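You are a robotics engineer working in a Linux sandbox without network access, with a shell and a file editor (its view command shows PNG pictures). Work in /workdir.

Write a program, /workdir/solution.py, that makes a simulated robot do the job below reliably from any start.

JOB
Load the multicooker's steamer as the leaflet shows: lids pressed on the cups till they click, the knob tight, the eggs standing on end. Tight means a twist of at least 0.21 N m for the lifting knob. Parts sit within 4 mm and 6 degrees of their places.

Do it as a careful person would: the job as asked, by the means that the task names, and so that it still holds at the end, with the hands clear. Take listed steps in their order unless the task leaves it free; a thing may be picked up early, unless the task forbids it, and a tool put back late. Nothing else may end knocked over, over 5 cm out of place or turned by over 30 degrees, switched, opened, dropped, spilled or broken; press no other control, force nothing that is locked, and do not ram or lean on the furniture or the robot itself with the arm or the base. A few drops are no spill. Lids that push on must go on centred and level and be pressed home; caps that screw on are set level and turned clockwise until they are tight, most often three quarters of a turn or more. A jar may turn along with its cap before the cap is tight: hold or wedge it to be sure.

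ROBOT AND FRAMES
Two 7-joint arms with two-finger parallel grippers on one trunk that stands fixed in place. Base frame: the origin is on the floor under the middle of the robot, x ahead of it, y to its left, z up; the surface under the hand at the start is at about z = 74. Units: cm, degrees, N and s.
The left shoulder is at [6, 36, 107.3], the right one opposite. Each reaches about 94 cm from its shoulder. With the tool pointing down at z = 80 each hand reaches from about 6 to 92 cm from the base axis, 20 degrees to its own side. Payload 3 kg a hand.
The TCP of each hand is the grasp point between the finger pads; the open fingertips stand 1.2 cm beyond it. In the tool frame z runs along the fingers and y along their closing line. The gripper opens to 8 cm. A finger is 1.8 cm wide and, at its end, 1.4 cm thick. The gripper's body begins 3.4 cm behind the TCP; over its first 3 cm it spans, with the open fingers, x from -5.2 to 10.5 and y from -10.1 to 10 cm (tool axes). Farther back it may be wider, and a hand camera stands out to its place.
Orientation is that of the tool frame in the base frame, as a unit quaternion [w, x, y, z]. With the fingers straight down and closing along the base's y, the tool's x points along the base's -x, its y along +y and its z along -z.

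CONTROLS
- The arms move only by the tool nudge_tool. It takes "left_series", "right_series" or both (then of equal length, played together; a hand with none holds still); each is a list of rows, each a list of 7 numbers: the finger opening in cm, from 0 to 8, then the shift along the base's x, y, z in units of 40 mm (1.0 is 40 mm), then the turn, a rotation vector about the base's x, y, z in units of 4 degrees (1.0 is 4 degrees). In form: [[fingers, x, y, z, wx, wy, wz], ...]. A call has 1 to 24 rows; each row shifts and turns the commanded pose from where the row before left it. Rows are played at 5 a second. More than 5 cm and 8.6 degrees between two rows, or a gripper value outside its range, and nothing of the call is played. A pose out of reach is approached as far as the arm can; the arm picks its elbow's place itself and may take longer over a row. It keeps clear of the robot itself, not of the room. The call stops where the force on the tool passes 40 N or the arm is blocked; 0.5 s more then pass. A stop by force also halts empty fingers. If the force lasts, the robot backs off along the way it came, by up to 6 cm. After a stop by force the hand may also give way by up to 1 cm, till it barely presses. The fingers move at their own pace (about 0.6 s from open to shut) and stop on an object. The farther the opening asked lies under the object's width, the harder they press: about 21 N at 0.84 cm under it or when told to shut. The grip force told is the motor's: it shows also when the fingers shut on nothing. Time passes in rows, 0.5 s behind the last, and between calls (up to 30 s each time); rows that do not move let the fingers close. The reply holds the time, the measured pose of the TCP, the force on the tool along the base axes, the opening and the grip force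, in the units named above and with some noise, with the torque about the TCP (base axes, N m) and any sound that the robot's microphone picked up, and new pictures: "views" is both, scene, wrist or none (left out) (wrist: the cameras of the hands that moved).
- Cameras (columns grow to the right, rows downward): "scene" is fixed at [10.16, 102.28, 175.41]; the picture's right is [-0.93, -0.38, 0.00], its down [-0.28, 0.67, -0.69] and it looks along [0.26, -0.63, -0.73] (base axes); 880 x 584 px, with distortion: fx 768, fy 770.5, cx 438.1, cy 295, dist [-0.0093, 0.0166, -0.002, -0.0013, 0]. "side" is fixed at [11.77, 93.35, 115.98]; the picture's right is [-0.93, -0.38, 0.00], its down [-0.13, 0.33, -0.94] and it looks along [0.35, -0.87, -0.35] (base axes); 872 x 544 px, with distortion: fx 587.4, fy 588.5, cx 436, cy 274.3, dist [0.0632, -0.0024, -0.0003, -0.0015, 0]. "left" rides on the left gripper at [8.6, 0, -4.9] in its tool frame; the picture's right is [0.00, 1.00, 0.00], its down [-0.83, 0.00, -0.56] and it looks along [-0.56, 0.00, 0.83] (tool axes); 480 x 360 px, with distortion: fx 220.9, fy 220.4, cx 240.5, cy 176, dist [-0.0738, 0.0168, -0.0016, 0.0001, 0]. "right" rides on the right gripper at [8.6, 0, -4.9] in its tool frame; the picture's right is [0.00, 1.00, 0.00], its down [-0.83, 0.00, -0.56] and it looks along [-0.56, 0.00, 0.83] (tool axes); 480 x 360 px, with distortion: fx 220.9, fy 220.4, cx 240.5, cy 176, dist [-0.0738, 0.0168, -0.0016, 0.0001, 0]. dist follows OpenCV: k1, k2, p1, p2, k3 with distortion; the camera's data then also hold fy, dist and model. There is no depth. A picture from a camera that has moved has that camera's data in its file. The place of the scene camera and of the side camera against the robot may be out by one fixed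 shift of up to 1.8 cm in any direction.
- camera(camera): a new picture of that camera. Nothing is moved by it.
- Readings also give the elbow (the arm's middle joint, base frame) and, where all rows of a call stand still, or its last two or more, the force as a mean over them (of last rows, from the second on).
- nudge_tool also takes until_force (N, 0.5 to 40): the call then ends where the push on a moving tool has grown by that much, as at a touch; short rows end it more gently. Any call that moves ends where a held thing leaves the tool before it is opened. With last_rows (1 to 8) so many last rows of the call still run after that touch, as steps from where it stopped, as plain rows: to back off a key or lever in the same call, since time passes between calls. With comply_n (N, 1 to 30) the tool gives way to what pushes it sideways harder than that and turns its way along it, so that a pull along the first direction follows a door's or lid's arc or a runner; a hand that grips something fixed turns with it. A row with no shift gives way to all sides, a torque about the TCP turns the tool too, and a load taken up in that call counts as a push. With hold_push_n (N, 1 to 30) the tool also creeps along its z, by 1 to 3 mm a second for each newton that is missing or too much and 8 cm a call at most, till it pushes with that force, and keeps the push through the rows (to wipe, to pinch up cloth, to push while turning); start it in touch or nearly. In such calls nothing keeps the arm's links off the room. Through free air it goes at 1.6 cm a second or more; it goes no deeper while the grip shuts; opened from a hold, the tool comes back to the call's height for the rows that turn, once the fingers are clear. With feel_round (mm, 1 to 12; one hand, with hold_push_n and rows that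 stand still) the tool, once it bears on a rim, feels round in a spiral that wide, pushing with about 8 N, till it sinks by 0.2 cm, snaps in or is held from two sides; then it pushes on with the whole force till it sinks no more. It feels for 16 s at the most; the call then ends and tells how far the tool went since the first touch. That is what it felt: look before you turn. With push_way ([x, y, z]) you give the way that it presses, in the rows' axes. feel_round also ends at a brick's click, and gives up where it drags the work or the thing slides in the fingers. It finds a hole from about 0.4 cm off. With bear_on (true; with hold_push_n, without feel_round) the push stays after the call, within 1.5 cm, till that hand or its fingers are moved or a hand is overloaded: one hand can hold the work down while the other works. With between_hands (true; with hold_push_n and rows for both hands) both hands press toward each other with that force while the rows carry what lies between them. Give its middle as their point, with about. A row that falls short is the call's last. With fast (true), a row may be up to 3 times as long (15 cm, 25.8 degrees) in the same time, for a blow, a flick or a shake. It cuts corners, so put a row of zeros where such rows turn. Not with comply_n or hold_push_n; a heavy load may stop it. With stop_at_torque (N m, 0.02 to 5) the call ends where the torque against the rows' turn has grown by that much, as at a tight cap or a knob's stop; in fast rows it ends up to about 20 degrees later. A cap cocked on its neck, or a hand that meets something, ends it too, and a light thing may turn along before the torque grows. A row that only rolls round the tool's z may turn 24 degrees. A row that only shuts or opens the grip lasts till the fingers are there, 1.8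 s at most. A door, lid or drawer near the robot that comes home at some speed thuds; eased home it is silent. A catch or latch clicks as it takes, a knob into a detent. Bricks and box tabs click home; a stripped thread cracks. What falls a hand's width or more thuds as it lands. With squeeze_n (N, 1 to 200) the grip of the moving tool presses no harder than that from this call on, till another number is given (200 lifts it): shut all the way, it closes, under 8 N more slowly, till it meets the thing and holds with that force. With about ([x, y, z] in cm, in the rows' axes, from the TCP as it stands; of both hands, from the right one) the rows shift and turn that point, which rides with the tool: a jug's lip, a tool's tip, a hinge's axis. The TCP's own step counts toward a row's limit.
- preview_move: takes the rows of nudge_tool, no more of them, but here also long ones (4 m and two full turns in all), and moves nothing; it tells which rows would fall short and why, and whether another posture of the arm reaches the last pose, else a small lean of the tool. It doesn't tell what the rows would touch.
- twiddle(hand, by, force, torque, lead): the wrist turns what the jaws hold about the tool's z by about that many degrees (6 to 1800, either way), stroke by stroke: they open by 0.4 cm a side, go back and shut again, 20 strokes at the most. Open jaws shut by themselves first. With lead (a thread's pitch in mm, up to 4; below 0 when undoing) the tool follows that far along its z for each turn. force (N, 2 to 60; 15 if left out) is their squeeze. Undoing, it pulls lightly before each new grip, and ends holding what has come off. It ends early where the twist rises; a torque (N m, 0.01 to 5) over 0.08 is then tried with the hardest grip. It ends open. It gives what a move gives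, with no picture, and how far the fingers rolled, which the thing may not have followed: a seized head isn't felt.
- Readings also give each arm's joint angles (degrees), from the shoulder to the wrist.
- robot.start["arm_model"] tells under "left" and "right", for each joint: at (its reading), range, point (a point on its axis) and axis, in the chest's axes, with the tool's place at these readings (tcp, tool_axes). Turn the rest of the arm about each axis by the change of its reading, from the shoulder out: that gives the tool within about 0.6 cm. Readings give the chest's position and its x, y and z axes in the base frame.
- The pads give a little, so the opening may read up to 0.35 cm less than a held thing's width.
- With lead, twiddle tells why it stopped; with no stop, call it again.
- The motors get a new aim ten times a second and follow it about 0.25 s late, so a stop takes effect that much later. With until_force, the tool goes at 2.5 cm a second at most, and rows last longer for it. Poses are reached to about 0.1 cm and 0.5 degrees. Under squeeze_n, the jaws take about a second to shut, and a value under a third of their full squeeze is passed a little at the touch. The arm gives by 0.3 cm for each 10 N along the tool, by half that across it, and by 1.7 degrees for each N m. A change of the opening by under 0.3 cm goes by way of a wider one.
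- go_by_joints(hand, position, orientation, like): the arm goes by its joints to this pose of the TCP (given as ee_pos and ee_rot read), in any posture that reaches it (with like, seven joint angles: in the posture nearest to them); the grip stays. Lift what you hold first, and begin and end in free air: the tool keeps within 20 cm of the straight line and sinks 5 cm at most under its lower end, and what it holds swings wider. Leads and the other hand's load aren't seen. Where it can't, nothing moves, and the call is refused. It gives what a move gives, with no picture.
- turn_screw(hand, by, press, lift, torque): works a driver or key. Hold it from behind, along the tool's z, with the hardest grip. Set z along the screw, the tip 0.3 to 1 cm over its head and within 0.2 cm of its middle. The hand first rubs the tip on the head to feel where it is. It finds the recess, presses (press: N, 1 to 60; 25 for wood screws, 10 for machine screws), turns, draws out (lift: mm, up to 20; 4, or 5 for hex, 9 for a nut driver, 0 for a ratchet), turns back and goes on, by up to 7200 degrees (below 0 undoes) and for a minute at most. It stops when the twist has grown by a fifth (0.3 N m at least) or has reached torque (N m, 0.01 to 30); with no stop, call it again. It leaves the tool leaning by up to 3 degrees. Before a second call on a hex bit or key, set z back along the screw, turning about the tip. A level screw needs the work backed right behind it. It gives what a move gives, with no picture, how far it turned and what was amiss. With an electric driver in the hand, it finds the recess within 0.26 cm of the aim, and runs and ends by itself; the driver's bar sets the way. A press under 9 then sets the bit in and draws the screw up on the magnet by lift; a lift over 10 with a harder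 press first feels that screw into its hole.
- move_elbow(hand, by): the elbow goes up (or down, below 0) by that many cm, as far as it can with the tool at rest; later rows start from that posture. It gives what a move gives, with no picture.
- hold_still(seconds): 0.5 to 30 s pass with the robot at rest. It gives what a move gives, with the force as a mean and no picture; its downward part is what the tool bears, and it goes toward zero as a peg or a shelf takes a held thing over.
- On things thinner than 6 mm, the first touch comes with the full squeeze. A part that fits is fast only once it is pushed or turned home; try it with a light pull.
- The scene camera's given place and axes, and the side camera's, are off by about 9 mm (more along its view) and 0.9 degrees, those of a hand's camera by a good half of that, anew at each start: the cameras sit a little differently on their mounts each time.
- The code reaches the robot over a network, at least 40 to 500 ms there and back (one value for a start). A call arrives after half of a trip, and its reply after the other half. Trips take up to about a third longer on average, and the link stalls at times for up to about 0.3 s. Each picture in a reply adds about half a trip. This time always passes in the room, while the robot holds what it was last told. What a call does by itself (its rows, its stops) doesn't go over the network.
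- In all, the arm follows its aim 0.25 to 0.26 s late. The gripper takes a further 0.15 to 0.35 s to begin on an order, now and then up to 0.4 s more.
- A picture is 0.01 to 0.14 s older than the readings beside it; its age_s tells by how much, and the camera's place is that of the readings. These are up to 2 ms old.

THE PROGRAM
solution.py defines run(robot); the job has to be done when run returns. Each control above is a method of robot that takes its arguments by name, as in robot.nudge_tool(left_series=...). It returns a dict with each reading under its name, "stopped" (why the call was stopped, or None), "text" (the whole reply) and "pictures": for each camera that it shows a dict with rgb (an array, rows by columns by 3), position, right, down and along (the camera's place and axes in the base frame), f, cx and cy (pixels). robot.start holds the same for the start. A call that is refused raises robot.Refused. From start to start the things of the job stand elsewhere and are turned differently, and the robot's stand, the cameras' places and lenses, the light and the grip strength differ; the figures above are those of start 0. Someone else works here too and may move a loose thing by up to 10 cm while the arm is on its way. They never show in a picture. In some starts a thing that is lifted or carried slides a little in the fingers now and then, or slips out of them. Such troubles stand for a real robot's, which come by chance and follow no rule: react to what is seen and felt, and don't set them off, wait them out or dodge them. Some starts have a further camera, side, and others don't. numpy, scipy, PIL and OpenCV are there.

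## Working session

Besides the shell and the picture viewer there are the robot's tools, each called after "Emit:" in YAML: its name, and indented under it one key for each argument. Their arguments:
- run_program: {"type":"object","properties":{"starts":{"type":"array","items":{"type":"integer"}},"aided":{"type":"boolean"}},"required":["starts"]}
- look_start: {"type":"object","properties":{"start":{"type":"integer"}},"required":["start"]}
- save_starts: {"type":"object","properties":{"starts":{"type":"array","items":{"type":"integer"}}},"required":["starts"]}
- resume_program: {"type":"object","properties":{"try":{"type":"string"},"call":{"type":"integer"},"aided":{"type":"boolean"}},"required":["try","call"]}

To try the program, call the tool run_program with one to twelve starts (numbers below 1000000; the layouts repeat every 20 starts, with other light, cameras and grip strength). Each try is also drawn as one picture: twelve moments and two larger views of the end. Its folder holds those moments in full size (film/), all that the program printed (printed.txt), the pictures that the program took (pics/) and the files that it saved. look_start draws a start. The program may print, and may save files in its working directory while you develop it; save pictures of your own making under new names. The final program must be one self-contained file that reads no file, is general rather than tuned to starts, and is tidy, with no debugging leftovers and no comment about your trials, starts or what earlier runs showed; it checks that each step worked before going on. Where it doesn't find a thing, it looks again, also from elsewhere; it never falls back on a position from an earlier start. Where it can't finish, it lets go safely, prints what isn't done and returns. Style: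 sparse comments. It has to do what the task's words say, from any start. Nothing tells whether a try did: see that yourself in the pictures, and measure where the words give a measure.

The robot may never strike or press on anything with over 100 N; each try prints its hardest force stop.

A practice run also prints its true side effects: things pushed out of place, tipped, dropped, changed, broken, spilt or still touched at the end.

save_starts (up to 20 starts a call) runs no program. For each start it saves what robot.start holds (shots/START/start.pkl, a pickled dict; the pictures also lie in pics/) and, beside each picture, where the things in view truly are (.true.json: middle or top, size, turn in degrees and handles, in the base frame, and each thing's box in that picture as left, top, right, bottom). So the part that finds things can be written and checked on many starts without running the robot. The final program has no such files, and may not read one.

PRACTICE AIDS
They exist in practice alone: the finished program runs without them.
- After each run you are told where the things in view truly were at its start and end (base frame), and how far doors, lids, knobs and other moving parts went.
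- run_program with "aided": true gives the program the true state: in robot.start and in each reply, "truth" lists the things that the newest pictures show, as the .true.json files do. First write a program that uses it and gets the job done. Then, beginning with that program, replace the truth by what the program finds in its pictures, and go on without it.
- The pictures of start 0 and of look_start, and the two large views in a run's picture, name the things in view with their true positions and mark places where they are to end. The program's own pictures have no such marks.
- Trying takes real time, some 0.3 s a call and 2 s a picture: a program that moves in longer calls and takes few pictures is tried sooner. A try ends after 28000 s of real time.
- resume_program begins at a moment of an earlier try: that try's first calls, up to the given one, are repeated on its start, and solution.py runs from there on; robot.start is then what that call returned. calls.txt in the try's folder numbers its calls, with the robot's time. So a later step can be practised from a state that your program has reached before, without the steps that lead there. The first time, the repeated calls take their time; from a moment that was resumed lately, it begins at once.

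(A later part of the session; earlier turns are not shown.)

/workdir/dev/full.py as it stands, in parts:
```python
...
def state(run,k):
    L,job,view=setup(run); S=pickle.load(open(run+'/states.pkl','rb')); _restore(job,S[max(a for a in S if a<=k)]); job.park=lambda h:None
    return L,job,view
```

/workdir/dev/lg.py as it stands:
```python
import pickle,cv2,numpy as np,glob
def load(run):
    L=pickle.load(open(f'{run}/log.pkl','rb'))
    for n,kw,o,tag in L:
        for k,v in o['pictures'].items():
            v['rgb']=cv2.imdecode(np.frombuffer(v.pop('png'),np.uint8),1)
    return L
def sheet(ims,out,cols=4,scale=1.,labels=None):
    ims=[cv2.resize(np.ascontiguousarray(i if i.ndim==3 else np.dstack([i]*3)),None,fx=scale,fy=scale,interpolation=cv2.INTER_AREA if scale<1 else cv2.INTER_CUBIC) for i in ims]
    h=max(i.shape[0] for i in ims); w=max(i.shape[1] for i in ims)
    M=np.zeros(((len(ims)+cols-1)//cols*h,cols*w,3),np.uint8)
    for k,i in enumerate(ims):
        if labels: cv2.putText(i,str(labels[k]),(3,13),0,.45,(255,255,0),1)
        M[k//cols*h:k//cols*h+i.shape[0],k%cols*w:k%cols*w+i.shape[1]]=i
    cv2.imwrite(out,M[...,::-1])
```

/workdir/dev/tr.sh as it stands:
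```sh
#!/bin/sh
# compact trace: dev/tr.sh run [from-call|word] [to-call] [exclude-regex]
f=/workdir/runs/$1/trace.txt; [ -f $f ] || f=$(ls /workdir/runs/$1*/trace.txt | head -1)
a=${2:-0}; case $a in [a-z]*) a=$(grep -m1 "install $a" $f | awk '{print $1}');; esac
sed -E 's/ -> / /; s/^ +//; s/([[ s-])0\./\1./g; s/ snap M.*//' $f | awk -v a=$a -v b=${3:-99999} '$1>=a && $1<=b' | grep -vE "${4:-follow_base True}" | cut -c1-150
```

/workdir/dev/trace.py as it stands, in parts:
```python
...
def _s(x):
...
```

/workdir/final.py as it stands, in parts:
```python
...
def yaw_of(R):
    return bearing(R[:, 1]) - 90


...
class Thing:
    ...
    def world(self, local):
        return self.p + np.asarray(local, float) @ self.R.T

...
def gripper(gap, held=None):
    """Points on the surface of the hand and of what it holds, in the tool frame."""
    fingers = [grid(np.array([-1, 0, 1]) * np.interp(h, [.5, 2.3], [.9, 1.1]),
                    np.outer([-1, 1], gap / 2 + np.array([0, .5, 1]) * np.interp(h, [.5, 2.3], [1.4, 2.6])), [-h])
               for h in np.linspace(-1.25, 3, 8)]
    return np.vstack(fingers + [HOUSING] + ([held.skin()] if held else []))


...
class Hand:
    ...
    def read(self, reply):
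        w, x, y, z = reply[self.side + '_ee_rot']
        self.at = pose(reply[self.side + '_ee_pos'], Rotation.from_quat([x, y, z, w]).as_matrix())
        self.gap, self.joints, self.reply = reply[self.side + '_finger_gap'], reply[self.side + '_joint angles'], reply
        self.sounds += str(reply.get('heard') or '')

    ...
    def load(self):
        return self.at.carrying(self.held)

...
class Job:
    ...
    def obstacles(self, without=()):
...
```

```bash
cd /workdir; cat dev/trace.py dev/logger.py dev/full.py dev/c.py
```

```text
import time as _time, copy as _copy
np.set_printoptions(precision=2, suppress=True, linewidth=170)
_out = open('trace.txt', 'w')
def _say(*a):
    print(*a, file=_out, flush=True)
def _v(p): return '[' + ' '.join('%.2f' % a for a in p) + ']'
def _s(x):
    if isinstance(x, Plan): return 'Plan(%.1f %s %s grasp%s release%s)' % (x.cost, x.hand.side, x.thing.kind, _s(x.grasp), _s(x.release))
    if isinstance(x, Thing):
        if x.kind == 'tool': return '<%.0f %.0f %.0f y%.0f p%.0f>' % (*x.p, wrap(yaw_of(x.R)), np.degrees(np.arcsin(np.clip(x.R[2, 0], -1, 1))))
        return '%s%s%s%s%s' % (x.kind, _v(x.p), ' t%.1f' % x.tilt if x.tilt > .05 else '', ' y%.1f' % wrap(yaw_of(x.R)) if x.kind in SYMMETRY else '', ' s%.2f' % x.score if x.score else '')
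    if isinstance(x, Hand): return x.side
    if isinstance(x, View): return 'v'
    if isinstance(x, (list, tuple)): return '[' + ', '.join(_s(a) for a in x) + ']'
    if isinstance(x, float): return '%.2f' % x
    return str(x) if not callable(x) else 'f'
_depth = [0]
_R = [None]
_states = {}
_n = lambda: len(_R[0].log) - 1
def _wrap(cls, name, post=None, pre=None):
    f = getattr(cls, name)
    def g(self, *a, **k):
        t0 = _time.process_time(); _TAG[0] = name; d = _depth[0]
        if pre: _say(' ' * d + '%d %s %s' % (_n(), name, pre(self, a)))
        _depth[0] += 1
        try:
            r = f(self, *a, **k)
        except Exception as e:
            if not getattr(e, 'told', 0): _say(' ' * d + '%d %s RAISED %r' % (_n(), name, e)); e.told = 1
            raise
        finally:
            _depth[0] = d
        t = _time.process_time() - t0
        if post: _say(' ' * d + '%d %s -> %s%s' % (_n(), name, post(self, a, r), ' cpu%.0f' % t if t > 3 else ''))
        return r
    setattr(cls, name, g)
def _truth(thing):
    N = {'base': 'steamer base', 'cup': 'pudding cup', 'sleeve': 'spacer sleeve', 'rack': 'egg rack', 'egg': 'brown egg', 'lid': 'cup lid', 'knob': 'lifting knob'}
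    for n, kw, o, tag in _R[0].log[::-1][:6]:
        T = [t for t in o.get('truth') or [] if t['name'] == N[thing.kind] and norm(thing.middle - t['centre']) < 2.5]
        if T:
            t = min(T, key=lambda t: norm(thing.middle - t['centre']))
            return ' ERR%s T%s%s' % (_v(thing.middle - t['centre']), t['tilt'], ' y%.1f' % wrap(yaw_of(thing.R) - t['yaw'], 60) if thing.kind in SYMMETRY else '')
    return ''
def _keep(s, a):
    H = [{k: v for k, v in vars(h).items() if k not in ('robot', 'reply')} for h in s.hands]
    _states[_n()] = _pickle.dumps(({k: v for k, v in vars(s).items() if k not in ('robot', 'hands')}, H)) if 0 else _plain(({k: v for k, v in vars(s).items() if k not in ('robot', 'hands')}, H))
    _pickle.dump(_states, open('states.pkl', 'wb'))
    return '%s %.0fs' % (a[0].kind, s.hands[0].reply['clock'] if s.hands[0].reply['clock'] > s.hands[1].reply['clock'] else s.hands[1].reply['clock'])
def _plain(x):
    if isinstance(x, Thing): return {'THING': (x.kind, x.p.copy(), x.R.copy(), _plain(x.load), x.score)}
    if isinstance(x, dict): return {k: _plain(v) for k, v in x.items()}
    if isinstance(x, (list, tuple)): return [_plain(v) for v in x]
    return _copy.copy(x)
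def _unplain(x):
    if isinstance(x, dict) and 'THING' in x:
        k, p, R, load, score = x['THING']; t = Thing(k, p, R, _unplain(load)); t.score = score; return t
    if isinstance(x, dict): return {k: _unplain(v) for k, v in x.items()}
    if isinstance(x, list): return [_unplain(v) for v in x]
    return x
def _restore(job, state):
    J, H = _unplain(state); vars(job).update(J)
    for h, d in zip(job.hands, H): vars(h).update(d)
_wrap(Job, 'install', pre=_keep)
for _m in ('search', 'find_base', 'set_down', 'review', 'finish', 'put_aside', 'inspect'): _wrap(Job, _m, pre=lambda s, a: _s(a)[1:-1])
_wrap(Job, 'calibrate', lambda s, a, r: 'None %s%s %s %s' % (_s(s.base), _truth(s.base), s.hands[0].mount, s.hands[1].mount))
_wrap(Job, 'locate', lambda s, a, r: '%s x%d %s' % (a[0], len(r), _s(r[-1]) + _truth(r[-1]) if r else ''))
_wrap(Job, 'route', lambda s, a, r: _s(r))
_wrap(Job, 'spot', lambda s, a, r: _s(r) + _truth(r))
_wrap(Job, 'pick', lambda s, a, r: '%s gap %.2f' % (r and _s(a[0].hand.held), a[0].hand.gap))
_wrap(Job, 'check_grip', lambda s, a, r: _s(a[0].held) + _truth(a[0].load()))
_wrap(Job, 'follow_base', lambda s, a, r: '%s s%.2f%s' % (r, s.base.score, _truth(s.base)))
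for _m in ('seat', 'press_lid', 'slide_on', 'screw_on'):
    _wrap(Job, _m, lambda s, a, r: '%s off%s %s M%.2f' % (r, _v(a[0].at.p - a[1].p), a[0].sounds[-8:], a[0].reply[a[0].side + '_moment'][2]))
_wrap(Job, 'examine', lambda s, a, r: '%dv %s off%s%s' % (len(a[1]), _s(r), _v(r.middle - a[0].middle), _truth(r)))
_wrap(Hand, 'feel_round', lambda s, a, r: s.reply['stopped'])
_wrap(Hand, 'twiddle', lambda s, a, r: [(o['stopped'], o.get('fingers rolled')) for n, kw, o, t in _R[0].log[-8:] if n == 'twiddle'])
_wrap(Hand, 'unwind', lambda s, a, r: s.side)
_oldinit = Job.__init__
def _init(self, robot):
    _R[0] = robot; _oldinit(self, robot)
Job.__init__ = _init


import pickle as _pickle, traceback as _tb
class _Log:
    Refused = None
    def __init__(s, robot):
        s._r = robot; s.log = []; s.start = robot.start; s.Refused = robot.Refused
        s._keep('start', {}, robot.start)
    def _keep(s, name, kw, o):
        o = dict(o); o.pop('arm_model', None)
        o['pictures'] = {k: dict(v, rgb=None, png=cv2.imencode('.png', np.ascontiguousarray(v['rgb']))[1].tobytes()) for k, v in (o.get('pictures') or {}).items()}
        s.log.append((name, kw, o, globals().get('_TAG', [''])[0]))
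    def __getattr__(s, name):
        f = getattr(s._r, name)
        def g(**kw):
            o = f(**kw); s._keep(name, kw, o); return o
        return g
_TAG = ['']
_run = run
def run(robot):
    r = _Log(robot)
    try:
        _run(r)
    except Exception:
        print(_tb.format_exc())
    finally:
        _pickle.dump(r.log, open('log.pkl', 'wb'))
import sys,time,re; sys.path.insert(0,'dev')
from lg import *
exec(open('final.py').read())
np.set_printoptions(precision=2, suppress=True, linewidth=170)
_src=open('dev/vt.py').read()
exec(_src[_src.index('KIND='):])
class Fake:
    Refused=KeyError
    def __init__(s,start): s.start=start
    def preview_move(s,**k): return {'text':'ok'}
def setup(run):
    L=load(run); job=Job(Fake(L[0][2]))
    t=open(run+'/trace.txt').read()
    m=re.search(r'calibrate(?:\(\))? -> None.*\[([^\[\]]*)\] \[([^\[\]]*)\]',t)
    if m:
        for h,g in zip(job.hands,m.groups()): h.mount=np.array(g.split(),float)
    area = grid(np.arange(30, 70), np.arange(-35, 45), [74])
    V=[View(o,h.side,h.mount,h.wood) for n,kw,o,tg in L[1:8] if len(o['pictures'])==2 for h in job.hands]
    for hand in job.hands:
        hand.wood = np.median(np.vstack([sample(v.colour, v.project(area))[sample(v.clear, v.project(area)) > .99] for v in V if v.side == hand.side]), 0)
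    def view(k):
        o=L[k][2]; h=[h for h in job.hands if h.side in o['pictures']][0]
        return View(o,h.side,h.mount,h.wood)
    return L,job,view
def calls(L,a,b):
    for k in range(a,min(b,len(L))):
        n,kw,o,tag=L[k]
        side='left' if 'left_series' in kw or kw.get('hand')=='left' else 'right'
        if n=='preview_move': print(k,n,o['text'][:150]); continue
        rows=np.array(kw.get(side+'_series',[[0]*7]))
        w,x,y,z=o[side+'_ee_rot']; R=Rotation.from_quat([x,y,z,w]).as_matrix()
        print(k,'%.0fs'%o['clock'],n[:5],side[0],len(rows),'g%.1f'%rows[-1,0],rows[:,1:4].sum(0)*4,{a:b for a,b in kw.items() if 'series' not in a and a!='hand'},'->',np.array(o[side+'_ee_pos']),'y%.1f'%wrap(yaw_of(R)),'gap',o[side+'_finger_gap'],'F',np.array(o.get(side+'_mean force',o[side+'_force'])),(o['stopped'] or '')[:60],o.get('heard') or '')
import pickle
_t=open('dev/trace.py').read(); exec(_t[_t.index('def _v(p)'):_t.index('_depth = [0]')]); exec(_t[_t.index('def _unplain'):_t.index("_wrap(Job, 'install'")])
def state(run,k):
    L,job,view=setup(run); S=pickle.load(open(run+'/states.pkl','rb')); _restore(job,S[max(a for a in S if a<=k)]); job.park=lambda h:None
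    return L,job,view
exec(open('dev/full.py').read())
L=load(glob.glob('runs/'+sys.argv[1]+'*')[0])
for r in sys.argv[2:]:
    a,b=map(int,r.split('-')); calls(L,a,b+1); print()
```

```bash
cd /workdir; dev/tr.sh 026_start63 rack | head -50; echo; dev/tr.sh 026_start74 rack | head -70; dev/tr.sh 026_start63 0 60 | grep calib; dev/tr.sh 026_start74 0 60 | grep calib
```

```text
227 examine 1v sleeve[47.10 11.15 75.57] t0.4 s.67 off[-.01 .01 -.03] ERR[.07 -.04 -.03] T0
227 install rack 591s
229 unwind left
230 route Plan(1.4 left rack grasp<61 39 76 y-20 p0> release<47 11 84 y-46 p0>)
232 spot rack[61.31 39.17 74.00] y55.5 s.87 ERR[.01 .07 -.00] T0 y0.5
237 pick rack[-.03 -.00 1.89] t179.7 y-75.1 gap 2.69
242 check_grip rack[-.02 .02 1.87] t179.6 y-75.1 ERR[.05 .05 .02] T0 y0.6
249 slide_on False off[-.03 .00 .31]  M-.01
250 find_base 
265 check_grip rack[-.01 .02 2.74] t179.9 y-75.1 ERR[-.01 .05 -.02] T1 y0.3
271 feel_round stopped in row 3 (left hand): it sank and bears again, or is held from two sides; the commanded pose is now the measured one
273 slide_on False off[-.25 .19 1.45]  M0.02
274 find_base 
285 find_base RAISED Mishap('the left arm could not get out of the way')
289 check_grip rack[-.20 .01 2.85] t179.0 y-75.0 ERR[.03 -.04 -.18] T5 y0.6
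297 feel_round stopped in row 3 (left hand): it sank and bears again, or is held from two sides; the commanded pose is now the measured one
299 slide_on False off[-.08 .20 1.33]  M-.01
300 find_base 
308 put_aside left
308 set_down left, rack[41.05 44.87 74.00] y0.0
313 check_grip rack[-.27 .01 3.58] t178.4 y-74.8 ERR[.05 -.01 -.59] T5 y0.8
317 check_grip rack[-.07 .01 3.29] t179.2 y-74.8 ERR[-.04 .01 -.27] T0 y0.7
317 seat True off[-.02 -.00 -.57]  M-.03
321 review 
329 unwind left
330 route Plan(1.5 left rack grasp<41 45 76 y-16 p0> release<47 11 84 y-47 p0>)
339 locate rack x1 rack[40.87 44.94 74.00] y-.2 s.91 ERR[-.03 .04 -.00] T0 y0.8 cpu17
339 spot rack[40.87 44.94 74.00] y-.2 s.91 ERR[-.03 .04 -.00] T0 y0.8 cpu17
344 pick rack[.06 .00 1.90] t179.6 y-14.9 gap 2.68 cpu18
348 check_grip rack[.06 .02 1.89] t179.7 y-14.9 ERR[.02 -.03 .05] T0 y0.5
351 slide_on True off[.04 .03 .05]  M-.05
354 follow_base False s.73 ERR[.04 -.02 -.00] T0 y-.5
354 examine 1v rack[47.05 11.23 82.40] t0.3 y148.6 s.72 off[-.00 .05 -.00] ERR[.04 .03 -.00] T0 y0.6
354 install knob 956s
356 route Plan(1.8 right knob grasp<36 -26 78 y30 p0> release<47 11 88 y58 p0>)
358 spot knob[36.35 -25.75 74.00] s.56
362 pick knob[.08 -.00 3.80] t179.9 gap 3.10
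367 check_grip knob[.11 -.00 3.74] t179.8
371 feel_round stopped in row 3 (right hand): it sank and bears again, or is held from two sides; the commanded pose is now the measured one
376 twiddle [(None, 1040.0), (None, 900.0), ('the twist at the wrist rose to the torque asked for', 234.0)]
378 screw_on True off[-.01 -.16 .20]  M-.23
381 examine 1v knob[47.03 11.10 84.41] t1.1 s.61 off[-.01 -.04 .02]
381 install egg 1186s
382 route Plan(4.7 right egg grasp<49 -5 78 y130 p0> release<53 14 85 y59 p0>) cpu12
384 spot egg[48.85 -5.26 74.67] s.72 ERR[.05 -.06 .01] T0
389 pick egg[-.03 .02 3.37] t179.5 gap 4.34
393 check_grip egg[-.05 .03 3.38] t179.5 ERR[-.00 .02 -.04] T0
397 seat True off[.09 -.08 -.01]  M0.00
400 examine 1v egg[52.57 14.03 81.33] t0.2 s.73 off[.07 -.12 -.02] ERR[-.03 .02 -.03] T0
408 examine 3v egg[52.62 14.06 81.35] t0.7 s.75 off[.08 -.10 -.00] ERR[-.01 .05 -.01] T0

206 examine 1v sleeve[53.46 6.37 75.62] t0.4 s.70 off[.04 -.01 -.02] ERR[-.05 -.01 .02] T0
206 install rack 522s
207 route Plan(1.5 left rack grasp<63 31 76 y-38 p0> release<53 6 84 y-45 p0>)
209 spot rack[62.78 30.91 74.05] y36.7 s.87 ERR[-.02 .01 .05] T0 y-.3
213 pick rack[.04 -.00 1.75] t179.7 y-75.2 gap 2.68
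217 check_grip rack[.01 .00 1.84] t179.6 y-75.1 ERR[-.05 .05 .03] T0 y-.5
224 slide_on False off[.02 -.01 .46]  M0.02
225 find_base 
240 check_grip rack[.02 .00 2.35] t180.0 y-74.3 ERR[.03 .04 -.04] T1 y-.8
245 feel_round stopped in row 3 (left hand): it sank and bears again, or is held from two sides; the commanded pose is now the measured one
247 slide_on False off[-.32 .10 1.30]  M0.00
248 find_base 
263 check_grip rack[.02 .00 2.41] t179.9 y-74.7 ERR[-.07 .10 -.25] T8 y0.2
268 feel_round stopped in row 3 (left hand): it sank and bears again, or is held from two sides; the commanded pose is now the measured one
268 slide_on False off[.01 .02 -.36]  M-.01
269 find_base 
277 put_aside left
277 set_down left, rack[44.69 39.91 74.05] y0.0
282 check_grip rack[-.00 .01 2.14] t179.9 y-74.4 ERR[-.03 .03 -.01] T0 y-.5
285 seat True off[.08 .02 -.07]  M0.03
289 review 
296 route Plan(1.5 left rack grasp<45 40 76 y16 p0> release<53 6 84 y-45 p0>)
305 locate rack x1 rack[44.76 39.90 74.05] y-.1 s.91 ERR[-.04 .00 .05] T0 y-.1 cpu18
305 spot rack[44.76 39.90 74.05] y-.1 s.91 ERR[-.04 .00 .05] T0 y-.1 cpu18
309 pick rack[-.08 -.00 1.80] t179.7 y14.8 gap 2.67 cpu19
310 FORCED DROP rack[48.35 26.04 75.85] y-25.0 gap .00 heard 
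312 search rack, [48.49 25.31 76.98]
318 locate rack x1 rack[45.37 37.77 74.05] y55.8 s.89 ERR[.17 -.13 .05] T0 y-.2 cpu27
318 examine 2v rack[53.45 6.27 82.47] t0.4 y89.1 s.09 off[.02 -.13 .02]
325 locate rack x1 rack[45.22 37.85 74.05] y55.7 s.89 ERR[.02 -.05 .05] T0 y-.3 cpu11
326 route Plan(1.5 left rack grasp<45 38 76 y11 p0> release<53 6 84 y-45 p0>)
336 locate rack x1 rack[45.24 37.85 74.05] y55.7 s.91 ERR[.04 -.05 .05] T0 y-.3 cpu14
336 spot rack[45.24 37.85 74.05] y55.7 s.91 ERR[.04 -.05 .05] T0 y-.3 cpu14
340 pick rack[-.15 .00 1.79] t179.7 y-45.0 gap 2.68 cpu15
341 FORCED DROP rack[48.53 25.30 75.85] y33.3 gap .02 heard 
343 search rack, [48.54 25.27 76.94]
349 locate rack x1 rack[48.51 25.40 74.05] y33.5 s.90 ERR[.01 -.10 .05] T0 y-.5 cpu30
349 examine 2v rack[53.39 6.37 82.62] t0.7 y89.2 s.08 off[-.04 -.03 .18]
356 locate rack x1 rack[48.47 25.47 74.05] y33.4 s.89 ERR[-.03 -.03 .05] T0 y-.6 cpu14
358 unwind left
359 route Plan(1.5 left rack grasp<48 25 76 y-12 p0> release<53 6 84 y-45 p0>)
368 locate rack x1 rack[48.49 25.47 74.05] y33.4 s.91 ERR[-.01 -.03 .05] T0 y-.6 cpu25
368 spot rack[48.49 25.47 74.05] y33.4 s.91 ERR[-.01 -.03 .05] T0 y-.6 cpu25
374 pick rack[-.06 .00 1.88] t179.8 y-45.2 gap 2.71 cpu26
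377 check_grip rack[-.08 .01 1.95] t179.7 y-44.9 ERR[.03 -.04 -.04] T0 y-.6
382 feel_round stopped in row 3 (left hand): it sank and bears again, or is held from two sides; the commanded pose is now the measured one
384 slide_on False off[.10 -.10 1.38]  M0.01
385 find_base 
393 put_aside left
393 set_down left, rack[44.69 39.91 74.05] y0.0
398 check_grip rack[-.04 .00 1.91] t179.9 y-44.5 ERR[.02 -.00 -.08] T3 y-1.4
401 seat True off[-.05 -.02 .40]  M0.07
405 review 
412 route Plan(1.4 left rack grasp<45 40 76 y-14 p0> release<53 6 84 y-45 p0>)
421 locate rack x1 rack[44.64 39.91 74.05] y0.4 s.91 ERR[.04 .01 .05] T0 y-.6 cpu22
421 spot rack[44.64 39.91 74.05] y0.4 s.91 ERR[.04 .01 .05] T0 y-.6 cpu22
424 pick RAISED Mishap('the rack is not between the fingers')
427 route Plan(1.4 left rack grasp<45 40 76 y-15 p0> release<53 6 84 y-45 p0>)
433 unwind left
438 locate rack x0  cpu11
438 locate rack x1 rack[43.89 48.38 74.05] y-1.3 s.86 ERR[.09 -.02 .05] T0 y-.3
438 spot rack[43.89 48.38 74.05] y-1.3 s.86 ERR[.09 -.02 .05] T0 y-.3 cpu11
438 pick False gap 5.00 cpu12
439 route Plan(1.5 left rack grasp<44 48 76 y-16 p0> release<53 6 84 y-45 p0>)
448 locate rack x1 rack[43.85 48.40 74.05] y-1.4 s.91 ERR[.05 .00 .05] T0 y-.4 cpu19
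448 spot rack[43.85 48.40 74.05] y-1.4 s.91 ERR[.05 .00 .05] T0 y-.4 cpu19
452 pick rack[-.09 -.00 1.74] t179.8 y-14.8 gap 2.70 cpu20
456 check_grip rack[-.08 .00 1.81] t179.9 y-14.7 ERR[-.04 -.05 -.06] T0 y-.8
459 slide_on True off[.03 .03 -.08]  M0.02
462 follow_base False s.77 ERR[.03 -.02 .05] T0 y-.2
35 calibrate None base[47.02 11.12 74.00] y88.9 ERR[.02 .02 -.00] T0 y-.1 [ .18 -.18  .06 -.13  .   -.32] [ .15 -.12  .14 -.27  .02 -.14] cpu5
35 calibrate None base[53.45 6.44 74.05] y89.6 ERR[-.05 .04 .05] T0 y-.4 [-.28  .12  .48  .02 -.55  .41] [ .39  .29 -.85  .12  .07 -.24] cpu6
```

```bash
cd /workdir; python3 dev/c.py 026_start63 237-274; python3 dev/c.py 026_start74 213-226; grep -h "slide_on" runs/02[2346]_*/trace.txt | awk '{print $4,$5,$6,$7}' | tr '\n' ';'
```

```text
237 614s nudge l 2 g0.0 [0. 0. 0.] {'squeeze_n': 200} -> [61.29 39.2  75.89] y-19.6 gap 2.69 F [ 0.18 -0.07 -0.03]  
238 620s nudge l 24 g0.0 [-14.15  -6.67   1.8 ] {} -> [47.15 32.45 77.56] y-31.8 gap 2.69 F [ 0.5 -0.1 -2.3]  
239 622s nudge l 4 g0.0 [-0.96 -1.14  0.  ] {} -> [46.25 31.34 77.59] y-32.8 gap 2.69 F [ 0.4  0.  -2.3]  
240 627s nudge l 24 g0.0 [ 0.3  -8.28  8.97] {} -> [46.51 23.16 86.64] y-38.4 gap 2.69 F [ 0.7  0.1 -2.4]  
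241 631s nudge l 15 g0.0 [  0.52 -11.89   3.23] {} -> [46.91 11.25 89.89] y-46.6 gap 2.69 F [-0.3  0.2 -1.4]  
242 632s nudge l 1 g0.0 [0. 0. 0.] {'views': 'wrist'} -> [46.92 11.25 89.89] y-46.6 gap 2.69 F [-0.31 -0.17 -1.74]  
243 634s nudge l 4 g0.0 [ 0.14 -0.1  -2.12] {'until_force': 8} -> [47.05 11.17 87.73] y-46.2 gap 2.68 F [-0.9 -0.3 -1.6]  
244 636s nudge l 6 g0.0 [ 0.01 -0.02 -1.36] {'until_force': 4} -> [47.1  11.1  86.42] y-46.2 gap 2.68 F [-0.4  0.3 -2. ]  
245 637s nudge l 11 g0.0 [-0.04  0.05 -2.65] {'until_force': 5} -> [47.03 11.04 86.18] y-46.2 gap 2.68 F [ 0.1 -0.6 -1.7] stopped in row 3 (left hand): the force on the tool changed  
246 640s nudge l 17 g0.0 [ 0.03  0.11 -2.41] {'until_force': 5} -> [47.05 11.14 84.58] y-46.2 gap 2.68 F [-0.8 -0.8 -0.2] stopped in row 14 (left hand): the force on the tool changed 
247 641s nudge l 6 g0.0 [ 0.01  0.01 -0.81] {'until_force': 5} -> [47.04 11.15 84.58] y-46.2 gap 2.68 F [ 0.  -1.1  0.2] stopped in row 3 (left hand): the force on the tool changed  
248 643s nudge l 6 g0.0 [ 0.    0.   -0.81] {'until_force': 8} -> [47.03 11.16 84.58] y-46.2 gap 2.68 F [-0.4 -0.4  0.2] stopped in row 5 (left hand): the force on the tool changed  
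249 644s nudge l 6 g0.0 [ 0.01 -0.01 -0.81] {'until_force': 8} -> [47.03 11.15 84.58] y-46.2 gap 2.68 F [-1.3 -0.8  0.2] stopped in row 4 (left hand): the force on the tool changed  
250 646s nudge l 6 g0.0 [0.   0.   4.69] {} -> [47.05 11.27 89.29] y-46.2 gap 2.68 F [-0.4 -0.3 -1.2]  
251 652s nudge l 24 g0.0 [-5.69 13.78 -4.07] {} -> [41.32 24.92 85.26] y-30.0 gap 2.68 F [ 0.1  0.5 -2.3]  
252 658s nudge l 24 g0.0 [-1.71  6.09 -6.  ] {} -> [39.67 31.1  79.16] y-16.8 gap 2.68 F [-0.2  0.6 -1.9]  
253 663s nudge l 24 g0.0 [-6.29 25.04 22.9 ] {} -> [ 33.35  56.22 102.22] y34.9 gap 2.68 F [ 0.2  0.3 -1.8]  
254 665s nudge l 7 g0.0 [-1.36  1.82  2.18] {} -> [ 32.06  57.95 104.4 ] y40.1 gap 2.68 F [-0.7  0.4 -1. ]  
255 preview_move every row is in reach
256 671s nudge r 24 g8.0 [13.08 63.88 -4.71] {} -> [44.74  5.84 99.66] y43.7 gap 7.98 F [-0.2 -0.2  1.7]  
257 672s nudge r 5 g8.0 [ 0.78  3.82 -0.28] {} -> [45.8   9.79 99.32] y48.9 gap 7.98 F [-0.4 -0.1  0.4]  
258 673s nudge r 1 g8.0 [0. 0. 0.] {'views': 'wrist'} -> [45.8   9.78 99.34] y48.9 gap 7.98 F [ 0.03  0.05 -0.29]  
259 688s nudge r 24 g8.0 [-11.52 -64.65   4.66] {} -> [ 34.2  -54.96 103.97] y-34.8 gap 7.98 F [ 0.  -0.9 -0.6]  
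260 690s nudge r 5 g8.0 [-2.28 -3.13  0.3 ] {} -> [ 32.01 -58.05 104.36] y-40.2 gap 7.98 F [ 0.   0.3 -0.4]  
261 695s nudge l 24 g0.0 [ 12.3  -17.97 -22.53] {} -> [44.39 39.81 81.85] y16.2 gap 2.68 F [ 0.3  0.8 -1.2]  
262 701s nudge l 24 g0.0 [  2.4  -11.45   0.44] {} -> [46.73 28.53 82.16] y2.4 gap 2.68 F [-0.2  0.9 -2. ]  
263 706s nudge l 24 g0.0 [  0.21 -13.92   7.25] {} -> [46.91 14.54 89.59] y-13.0 gap 2.68 F [ 0.  -0.8 -2.6]  
264 708s nudge l 5 g0.0 [ 0.05 -3.49  0.21] {} -> [47.08 11.01 89.81] y-16.8 gap 2.68 F [ 0.2 -0.3 -1.9]  
265 709s nudge l 1 g0.0 [0. 0. 0.] {'views': 'wrist'} -> [47.08 11.02 89.82] y-16.8 gap 2.68 F [ 0.22 -0.05 -1.77]  
266 710s nudge l 3 g0.0 [-0.06  0.11 -1.18] {'until_force': 8} -> [47.01 11.11 88.47] y-16.8 gap 2.68 F [-0.7  0.2 -1.2]  
267 712s nudge l 5 g0.0 [ 0.01  0.02 -1.23] {'until_force': 4} -> [46.96 11.18 87.35] y-16.8 gap 2.68 F [ 0.3  0.2 -1.7]  
268 713s nudge l 3 g0.0 [ 0.06 -0.05 -0.11] {'until_force': 8} -> [47.01 11.19 87.24] y-16.8 gap 2.68 F [ 0.8 -0.1 -1.4]  
269 715s nudge l 11 g0.0 [ 0.01 -0.06 -2.6 ] {'until_force': 5} -> [47.03 11.12 86.73] y-16.9 gap 2.68 F [ 1.2 -0.5 -0.2] stopped in row 5 (left hand): the force on the tool changed  
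270 716s nudge l 14 g0.0 [-0.01  0.01 -2.09] {'until_force': 5} -> [47.03 11.12 86.73] y-16.9 gap 2.68 F [-0.4  0.7  0.6] stopped in row 3 (left hand): the force on the tool changed  
271 724s nudge l 3 g0.0 [0. 0. 0.] {'hold_push_n': 8, 'feel_round': 3, 'push_way': [0, 0, -1]} -> [46.74 11.37 86.6 ] y-17.1 gap 2.68 F [0.77 0.33 6.11] stopped in row 3 (left hand): it sank and bears again, or is 
272 726s nudge l 14 g0.0 [ 0.    0.   -1.96] {'until_force': 8} -> [46.81 11.34 86.58] y-17.3 gap 2.68 F [ 0.5 -0.4  0.2] stopped in row 5 (left hand): the force on the tool changed  
273 727s nudge l 14 g0.0 [-0.07  0.03 -1.94] {'until_force': 8} -> [46.77 11.32 86.59] y-17.0 gap 2.68 F [ 1.7  1.4 -0.1] stopped in row 3 (left hand): the force on the tool changed  
274 729s nudge l 5 g0.0 [0.   0.   3.55] {} -> [46.73 11.36 90.08] y-17.0 gap 2.68 F [ 0.3 -0.3 -2.3]  

213 536s nudge l 2 g0.0 [0. 0. 0.] {'squeeze_n': 200} -> [62.72 30.81 75.8 ] y-38.5 gap 2.68 F [-0.22 -0.02  0.18]  
214 540s nudge l 11 g0.0 [-2.32 -6.11  1.8 ] {} -> [60.44 24.76 77.64] y-40.1 gap 2.68 F [-0.3  0.2 -1.9]  
215 545s nudge l 24 g0.0 [-2.82 -7.39  7.46] {} -> [57.57 17.28 85.05] y-42.8 gap 2.68 F [-0.8  0.3 -2.1]  
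216 549s nudge l 17 g0.0 [ -4.18 -11.     4.6 ] {} -> [53.36  6.32 89.77] y-45.5 gap 2.68 F [-0.4  0.1 -1.1]  
217 550s nudge l 1 g0.0 [0. 0. 0.] {'views': 'wrist'} -> [53.36  6.33 89.77] y-45.5 gap 2.68 F [ 0.04 -0.2  -1.74]  
218 552s nudge l 4 g0.0 [ 0.06  0.05 -1.98] {'until_force': 8} -> [53.45  6.43 87.79] y-45.5 gap 2.68 F [ 0.1  0.4 -1.7]  
219 553s nudge l 6 g0.0 [-0.03 -0.05 -1.4 ] {'until_force': 4} -> [53.51  6.25 86.4 ] y-45.5 gap 2.68 F [ 0.1  0.2 -1.7]  
220 554s nudge l 3 g0.0 [-0.09  0.13 -0.01] {'until_force': 8} -> [53.42  6.38 86.37] y-45.5 gap 2.68 F [ 0.3  0.2 -2.3]  
221 557s nudge l 11 g0.0 [ 0.    0.   -2.58] {'until_force': 5} -> [53.44  6.35 84.75] y-45.5 gap 2.68 F [ 0.1  0.2 -0.5] stopped in row 9 (left hand): the force on the tool changed  
222 558s nudge l 7 g0.0 [-0.02  0.03 -0.96] {'until_force': 5} -> [53.44  6.35 84.75] y-45.5 gap 2.68 F [ 0.3  1.  -1.3] stopped in row 4 (left hand): the force on the tool changed  
223 560s nudge l 7 g0.0 [ 0.    0.   -0.96] {'until_force': 8} -> [53.46  6.34 84.75] y-45.5 gap 2.68 F [ 0.8  0.6 -0.5] stopped in row 5 (left hand): the force on the tool changed  
224 561s nudge l 7 g0.0 [-0.02  0.01 -0.96] {'until_force': 8} -> [53.44  6.37 84.75] y-45.5 gap 2.68 F [ 0.4  0.7 -0.2] stopped in row 4 (left hand): the force on the tool changed  
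225 563s nudge l 6 g0.0 [0.   0.   4.54] {} -> [53.41  6.42 89.22] y-45.5 gap 2.68 F [ 0.7  0.  -1.2]  
226 569s nudge l 24 g0.0 [ 0.62 14.74 -6.12] {} -> [54.   21.19 83.15] y-33.5 gap 2.68 F [ 0.5 -0.3 -1.4]  

True off[0.05 -0.08 0.18];True off[-0.04 -0.00 0.14];True off[0.02 -0.01 0.00];True off[-0.06 -0.01 -0.02];True off[-0.04 0.06 -0.27];True off[-0.03 -0.03 0.01];True off[0.01 0.02 -0.19];True off[0.00 -0.03 -0.02];True off[0.02 -0.06 0.11];True off[0.01 -0.03 -0.01];True off[0.06 0.03 0.17];True off[0.04 0.06 -0.05];True off[-0.01 -0.03 -0.00];True off[0.02 0.02 0.00];True off[0.04 0.00 0.07];True off[0.05 0.03 -0.01];True off[-0.01 0.14 -0.04];True off[0.03 0.04 -0.03];True off[0.06 -0.05 0.09];True off[0.02 0.00 0.03];True off[0.06 -0.01 -0.19];True off[-0.01 0.00 0.07];True off[0.02 -0.01 -0.04];True off[0.06 0.08 -0.01];True off[-0.00 -0.02 -0.14];True off[0.00 -0.03 -0.01];True off[0.06 0.03 0.19];True off[0.06 0.03 -0.01];True off[0.02 -0.01 0.03];True off[0.08 -0.04 -0.09];True off[0.01 0.01 -0.12];True off[0.06 -0.01 -0.05];True off[-0.03 -0.06 -0.06];True off[0.01 -0.05 -0.01];True off[0.03 0.01 0.16];True off[-0.00 0.00 -0.07];True off[-0.01 -0.00 -0.01];True off[-0.00 -0.07 -0.06];True off[0.03 -0.09 -0.08];True off[-0.02 -0.05 -0.11];True off[-0.01 -0.05 -0.04];True off[-0.03 -0.06 -0.04];True off[0.06 0.01 0.12];True off[0.03 -0.04 0.01];True off[-0.03 -0.01 -0.08];True off[0.01 0.02 0.01];True off[-0.01 0.08 -0.08];True off[0.04 -0.05 0.00];True off[0.03 0.06 -0.03];True off[0.04 -0.03 -0.01];True off[-0.02 -0.02 0.20];False off[-0.03 0.00 0.31];False off[-0.25 0.19 1.45];False off[-0.08 0.20 1.33];True off[0.04 0.03 0.05];True off[0.00 0.05 -0.02];True off[0.01 -0.05 -0.04];True off[-0.02 0.01 -0.08];True off[0.01 0.02 -0.03];True off[-0.01 -0.05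 0.03];True off[0.01 -0.04 -0.03];True off[0.02 -0.01 0.12];True off[0.01 -0.01 -0.01];True off[0.28 -0.26 0.24];False off[0.02 -0.01 0.46];False off[-0.32 0.10 1.30];False off[0.01 0.02 -0.36];False off[0.10 -0.10 1.38];True off[0.03 0.03 -0.08];
```

```bash
cd /workdir; cat dev/ed.py; dev/tr.sh 026_start69 egg | grep -v "^[0-9]* examine" | head -70; ls runs/026_start69; cat dev/lying.py
```

```text
def sub(p,*pairs):
    s=open(p).read()
    for a,b in zip(pairs[::2],pairs[1::2]):
        assert s.count(a)==1,(s.count(a),a)
        s=s.replace(a,b)
    open(p,'w').write(s)
def between(p,a,b):
    s=open(p).read(); i=s.index(a); return s[i:s.index(b,i)]
A,B,C,D='src/a_head.py','src/b_vision.py','src/c_motion.py','src/d_job.py'
348 install egg 1062s
349 route Plan(4.4 right egg grasp<53 -17 78 y120 p0> release<61 2 85 y48 p0>) cpu6
351 spot egg[53.27 -17.04 74.70] s.71 ERR[.07 -.04 .04] T0
357 pick egg[-.01 -.01 3.35] t179.7 gap 4.32
361 check_grip egg[-.03 .00 3.39] t179.7 ERR[-.03 -.06 -.05] T0
365 seat True off[.05 -.05 -.07]  M0.00
376 install egg 1130s
377 route Plan(3.5 right egg grasp<60 -19 78 y60 p0> release<56 6 85 y108 p0>) cpu7
380 spot egg[59.82 -18.61 74.70] s.68 ERR[-.08 -.11 .04] T0
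385 pick egg[-.02 .00 3.41] t179.7 gap 4.37
386 FORCED DROP egg[59.05 -13.45 76.48] gap 2.48 heard 
388 search egg, [ 59.14 -13.47  79.26]
395 locate egg x1 egg[62.37 -13.89 76.68] t98.8 s.86 ERR[.05 .00 .05] T83 cpu15
401 locate egg x1 egg[62.50 -13.95 75.82] t82.8 s.63 ERR[.03 -.07 -.03] T83 cpu8
403 unwind right
404 route Plan(3.4 right egg grasp<58 -25 78 y10 p0> release<56 6 85 y108 p0>) cpu4
406 spot egg[58.24 -25.16 74.70] s.73 ERR[-.06 -.06 .04] T0
411 pick egg[-.02 -.01 3.36] t179.7 gap 4.33
416 check_grip egg[-.04 -.01 3.41] t179.7 ERR[.01 -.06 -.06] T0
419 seat True off[.05 .02 -.06]  M0.00
429 install egg 1285s
430 route Plan(4.6 right egg grasp<52 -24 78 y50 p0> release<59 -4 85 y-62 p0>) cpu5
433 spot egg[51.60 -23.65 74.70] s.80 ERR[-.10 -.05 .04] T0
442 pick egg[-.02 .01 3.42] t179.9 gap 4.30
445 check_grip egg[-.06 .01 3.43] t179.9 ERR[-.02 .05 .03] T0
450 seat True off[-.07 .01 -.02]  M-.03
462 install egg 1362s
463 route Plan(4.5 right egg grasp<50 -30 78 y10 p-8> release<50 4 85 y-12 p-8>)
466 spot egg[49.98 -30.17 74.70] s.80 ERR[-.12 .03 .04] T0
474 pick egg[.41 -.02 3.38] t171.9 gap 4.32
478 check_grip egg[.37 -.01 3.42] t171.9 ERR[-.05 -.02 -.02] T0
482 seat True off[-.04 .05 -.07]  M-.01
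494 install egg 1437s
495 route Plan(3.2 right egg grasp<44 -41 77 y-10 p-8> release<54 -6 85 y48 p-8>)
501 unwind right
506 locate egg x1 egg[44.44 -40.52 73.94] t1.7 s.78 ERR[.01 .01 -.02] T0 cpu7
506 spot egg[44.44 -40.52 73.94] t1.7 s.78 ERR[.01 .01 -.02] T0 cpu7
513 pick egg[.51 -.10 3.35] t170.6 gap 4.33 cpu8
517 check_grip egg[.51 -.11 3.35] t170.6 ERR[-.05 .01 -.04] T0
522 seat True off[-.07 .04 -.06]  M-.02
531 unwind right
534 install egg 1543s
534 route None cpu23
536 unwind right
543 locate egg x1 egg[62.50 -13.95 75.74] t81.6 s.66 ERR[.02 -.08 -.04] T83 cpu8
543 spot egg[62.52 -13.94 75.73] t81.5 s.66 ERR[.02 -.08 -.05] T83 cpu8
543 route None cpu28
549 locate egg x1 egg[62.56 -13.91 75.75] t81.5 s.67 ERR[.02 -.06 -.03] T83 cpu9
549 spot egg[62.56 -13.91 75.75] t81.5 s.67 ERR[.02 -.06 -.03] T83 cpu9
549 route None cpu31
555 locate egg x1 egg[61.56 -8.10 75.69] t76.3 s.68 ERR[-.16 .26 .16] T83 cpu10
555 spot egg[61.56 -8.10 75.69] t76.3 s.68 ERR[-.16 .26 .16] T83 cpu11
555 review 
560 route None cpu30
567 locate egg x1 egg[62.58 -13.90 75.77] t82.3 s.66 ERR[.04 -.04 -.05] T83 cpu12
567 spot egg[62.58 -13.90 75.77] t82.3 s.66 ERR[.04 -.04 -.05] T83 cpu12
567 route None cpu26
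569 unwind right
576 locate egg x1 egg[61.62 -8.15 75.55] t73.1 s.67 ERR[-.17 .24 .18] T83 cpu6
576 spot egg[61.62 -8.15 75.55] t73.1 s.67 ERR[-.17 .24 .18] T83 cpu6
576 route None cpu32
582 locate egg x1 egg[62.46 -13.95 75.81] t82.4 s.65 ERR[-.01 -.07 -.02] T83 cpu9
582 spot egg[62.46 -13.95 75.81] t82.4 s.65 ERR[-.01 -.07 -.02] T83 cpu9
582 review 
587 route None cpu27
594 locate egg x1 egg[62.56 -13.93 75.78] t82.1 s.64 ERR[.02 -.07 -.03] T83 cpu9
594 spot egg[62.56 -13.93 75.78] t82.1 s.64 ERR[.02 -.07 -.03] T83 cpu9
594 route None cpu30
596 unwind right
603 locate egg x1 egg[62.53 -13.93 75.74] t81.9 s.66 ERR[.03 -.07 -.06] T83 cpu9
calls.txt
film
film.png
log.pkl
pics
printed.txt
solution.py
states.pkl
trace.txt
import sys; ARGS=sys.argv[1:]; sys.argv=sys.argv[:1]
exec(open('dev/plan.py').read())
rng=np.random.default_rng(int(ARGS[0])); N=int(ARGS[1])
for kind,tilt in [a.split(':') for a in ARGS[2:]]:
    res=[]; t0=time.time()
    for i in range(N):
        n=rng.integers(20); job=layout(n); skip=rng.integers(6)*(kind=='egg')
        while job.places()[0].kind!=kind or skip:
            place=job.places()[0]; skip-=place.kind==kind
            th=[t for t in job.loose if t.kind==place.kind and job.steady(t)]
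            if th: job.loose.remove(th[0]); job.vacated.append(th[0])
            job.base.load.append(place)
        th=[t for t in job.loose if t.kind==kind and job.steady(t)]
        src=th[0].p if th else job.tray.p+[-15,-10,0]
        if th: job.loose.remove(th[0]); job.vacated.append(th[0])
        while 1:
            t=resting(kind,spin(rng.uniform(0,360))@turn([0,float(tilt),0]),74); u=rng.uniform()
            t=t.moved(np.r_[(src*u+(1-u)*job.base.p+rng.normal(0,7,3)-t.middle)[:2],0])
            if clearances(t.skin(),job.obstacles()).min()>.3 and t.p[0]>20: break
        gap=clearances(t.skin(),job.obstacles()).min()
        job.loose=[a for a in job.loose if a.kind!=kind or job.steady(a)]+[t]; out=''
        for _ in range(5):
            goal=job.base.carrying(job.places()[0])
            p=job.route([t],goal)
            if not p: out+='NONE[%d g%.1f %s]'%(n,gap,t.p[:2].round()); break
            out+='%.0f'%p.cost
            if p.goal is goal: break
            job.loose.remove(t); t=Thing(kind,p.goal.p,p.goal.R); job.loose.append(t); out+='_' if t.tilt>45 else '>'
        res.append(out)
    print(kind,tilt,*res,'%.0fs'%((time.time()-t0)/N),flush=True)
```

```bash
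cd /workdir; cat dev/plan.py; cat > dev/top.py <<'EOF'
def top(job, name, poses=(), gap=6., centre=None, S=18, extra=()):
    c = np.array(centre if centre is not None else job.base.p)[:2]
    img = np.full((760, 760, 3), 255, np.uint8)
    def px(p): return (int(380 - (p[1] - c[1]) * S), int(380 - (p[0] - c[0]) * S))
    obs = job.obstacles()
    for x, y, r, z, k in sorted(obs.tolist(), key=lambda o: o[3]):
        g = int(np.clip(230 - (z - 74) * 12, 20, 230)); cv2.circle(img, px((x, y)), int(r * S), (g, g, g), -1)
        cv2.circle(img, px((x, y)), int(r * S), (g - 15, g - 15, g - 15), 1)
    for at in poses:
        for p in at.world(gripper(gap)):
            if p[2] < 88: cv2.circle(img, px(p), 2, (255, 0, 0) if p[2] < 76.2 else (0, 160, 0) if p[2] < 81 else (0, 0, 255), -1)
    for p in extra: cv2.circle(img, px(p), 2, (200, 0, 200), -1)
    cv2.imwrite(name, img[..., ::-1]); return img
EOF
cat > dev/t1.py <<'EOF'
exec(open('dev/full.py').read()); exec(open('dev/top.py').read())
L,job,view=state('runs/026_start69',540)
print([_s(t) for t in job.loose], _s(job.base), _s(job.tray), yaw_of(job.tray.R))
a=top(job,'view/a.png',centre=(58,-10))
L,job,view=state('runs/026_start61',9999)
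print([_s(t) for t in job.loose], _s(job.base), _s(job.tray), yaw_of(job.tray.R))
b=top(job,'view/a.png',centre=(52,-5))
cv2.imwrite('view/a.png',np.hstack([a,b])[...,::-1])
for r in ('69','61'):
    L=load('runs/026_start'+r)
    for t in L[0][2]['truth']:
        if 'tray' in t['name']: print(t)
EOF
python3 dev/t1.py
```

```text
exec(open('dev/full.py').read())
import pickle,json
def layout(n):
    st=pickle.load(open('shots/%d/start.pkl'%n,'rb')); job=Job(Fake(st))
    T=[]
    for f in glob.glob('shots/%d/pics/*.true.json'%n)+glob.glob('shots/%d/*.true.json'%n):
        d=json.load(open(f)); T+=d if isinstance(d,list) else d['things']
    eggs=[]
    for t in true_things(T):
        if t.kind=='base': job.base=Thing('base',[*t.p[:2],74],t.R)
        elif not any(overlap(t,u) for u in job.loose):
            job.loose.append(t if t.tilt>20 else Thing(t.kind,[*t.p[:2],74.67 if t.p[2]>74.4 else 74],t.R))
    E=[t for t in job.loose if t.kind=='egg' and t.p[2]>74.4 and t.tilt<20]
    R=E[0].R
    for Q in (R,R@spin(90)):
        q=np.array([e.p for e in E])@Q
        if np.ptp(q[:,0])>10: job.tray=Thing('tray',Q@[(q[:,0].max()+q[:,0].min())/2,(q[:,1].max()+q[:,1].min())/2,74],Q)
    job.park=lambda h:None
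    return job
def simulate(job,only='egg'):
    out=[]
    for _ in range(40):
        if not job.places(): break
        place=job.places()[0]; things=[t for t in job.loose if t.kind==place.kind]
        if not things or only and place.kind!=only:
            if things: job.loose.remove(things[0]); job.vacated.append(things[0])
            job.base.load.append(place); continue
        goal=job.base.carrying(place); t0=time.time()
        p=job.route(things,goal)
        if not p: out.append('%s NONE'%place.kind); job.base.load.append(place); continue
        job.loose.remove(p.thing)
        if job.steady(p.thing): job.vacated.append(p.thing)
        pit=lambda a:round(np.degrees(np.arcsin(a.R[2,0])))
        out.append('%s%s%.0f(%d,%d)'%('' if p.goal is goal else '>',p.hand.side[0],p.cost,pit(p.grasp),pit(p.release)))
        if p.goal is goal: job.base.load.append(place)
        else: job.loose.append(Thing(p.goal.kind,p.goal.p,p.goal.R))
    return out
if __name__=='__main__' and len(sys.argv)>2:
    for n in map(int,sys.argv[2:]):
        job=layout(n); t0=time.time(); print(n,job.base.p[:2],*simulate(job,sys.argv[1].strip('-')),'%.0fs'%(time.time()-t0),flush=True)
['egg[62.50 -13.95 75.82] t82.8 s0.63'] base[54.83 -0.01 74.03] y78.1 s0.67 tray[55.00 -24.00 74.03] 78.0
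['egg[56.54 -3.20 76.18] t88.6 s0.74', 'egg[42.52 -13.93 75.51] t75.8 s0.67'] base[51.61 8.95 74.04] y95.5 s0.65 tray[54.00 -15.00 74.04] 78.0
```

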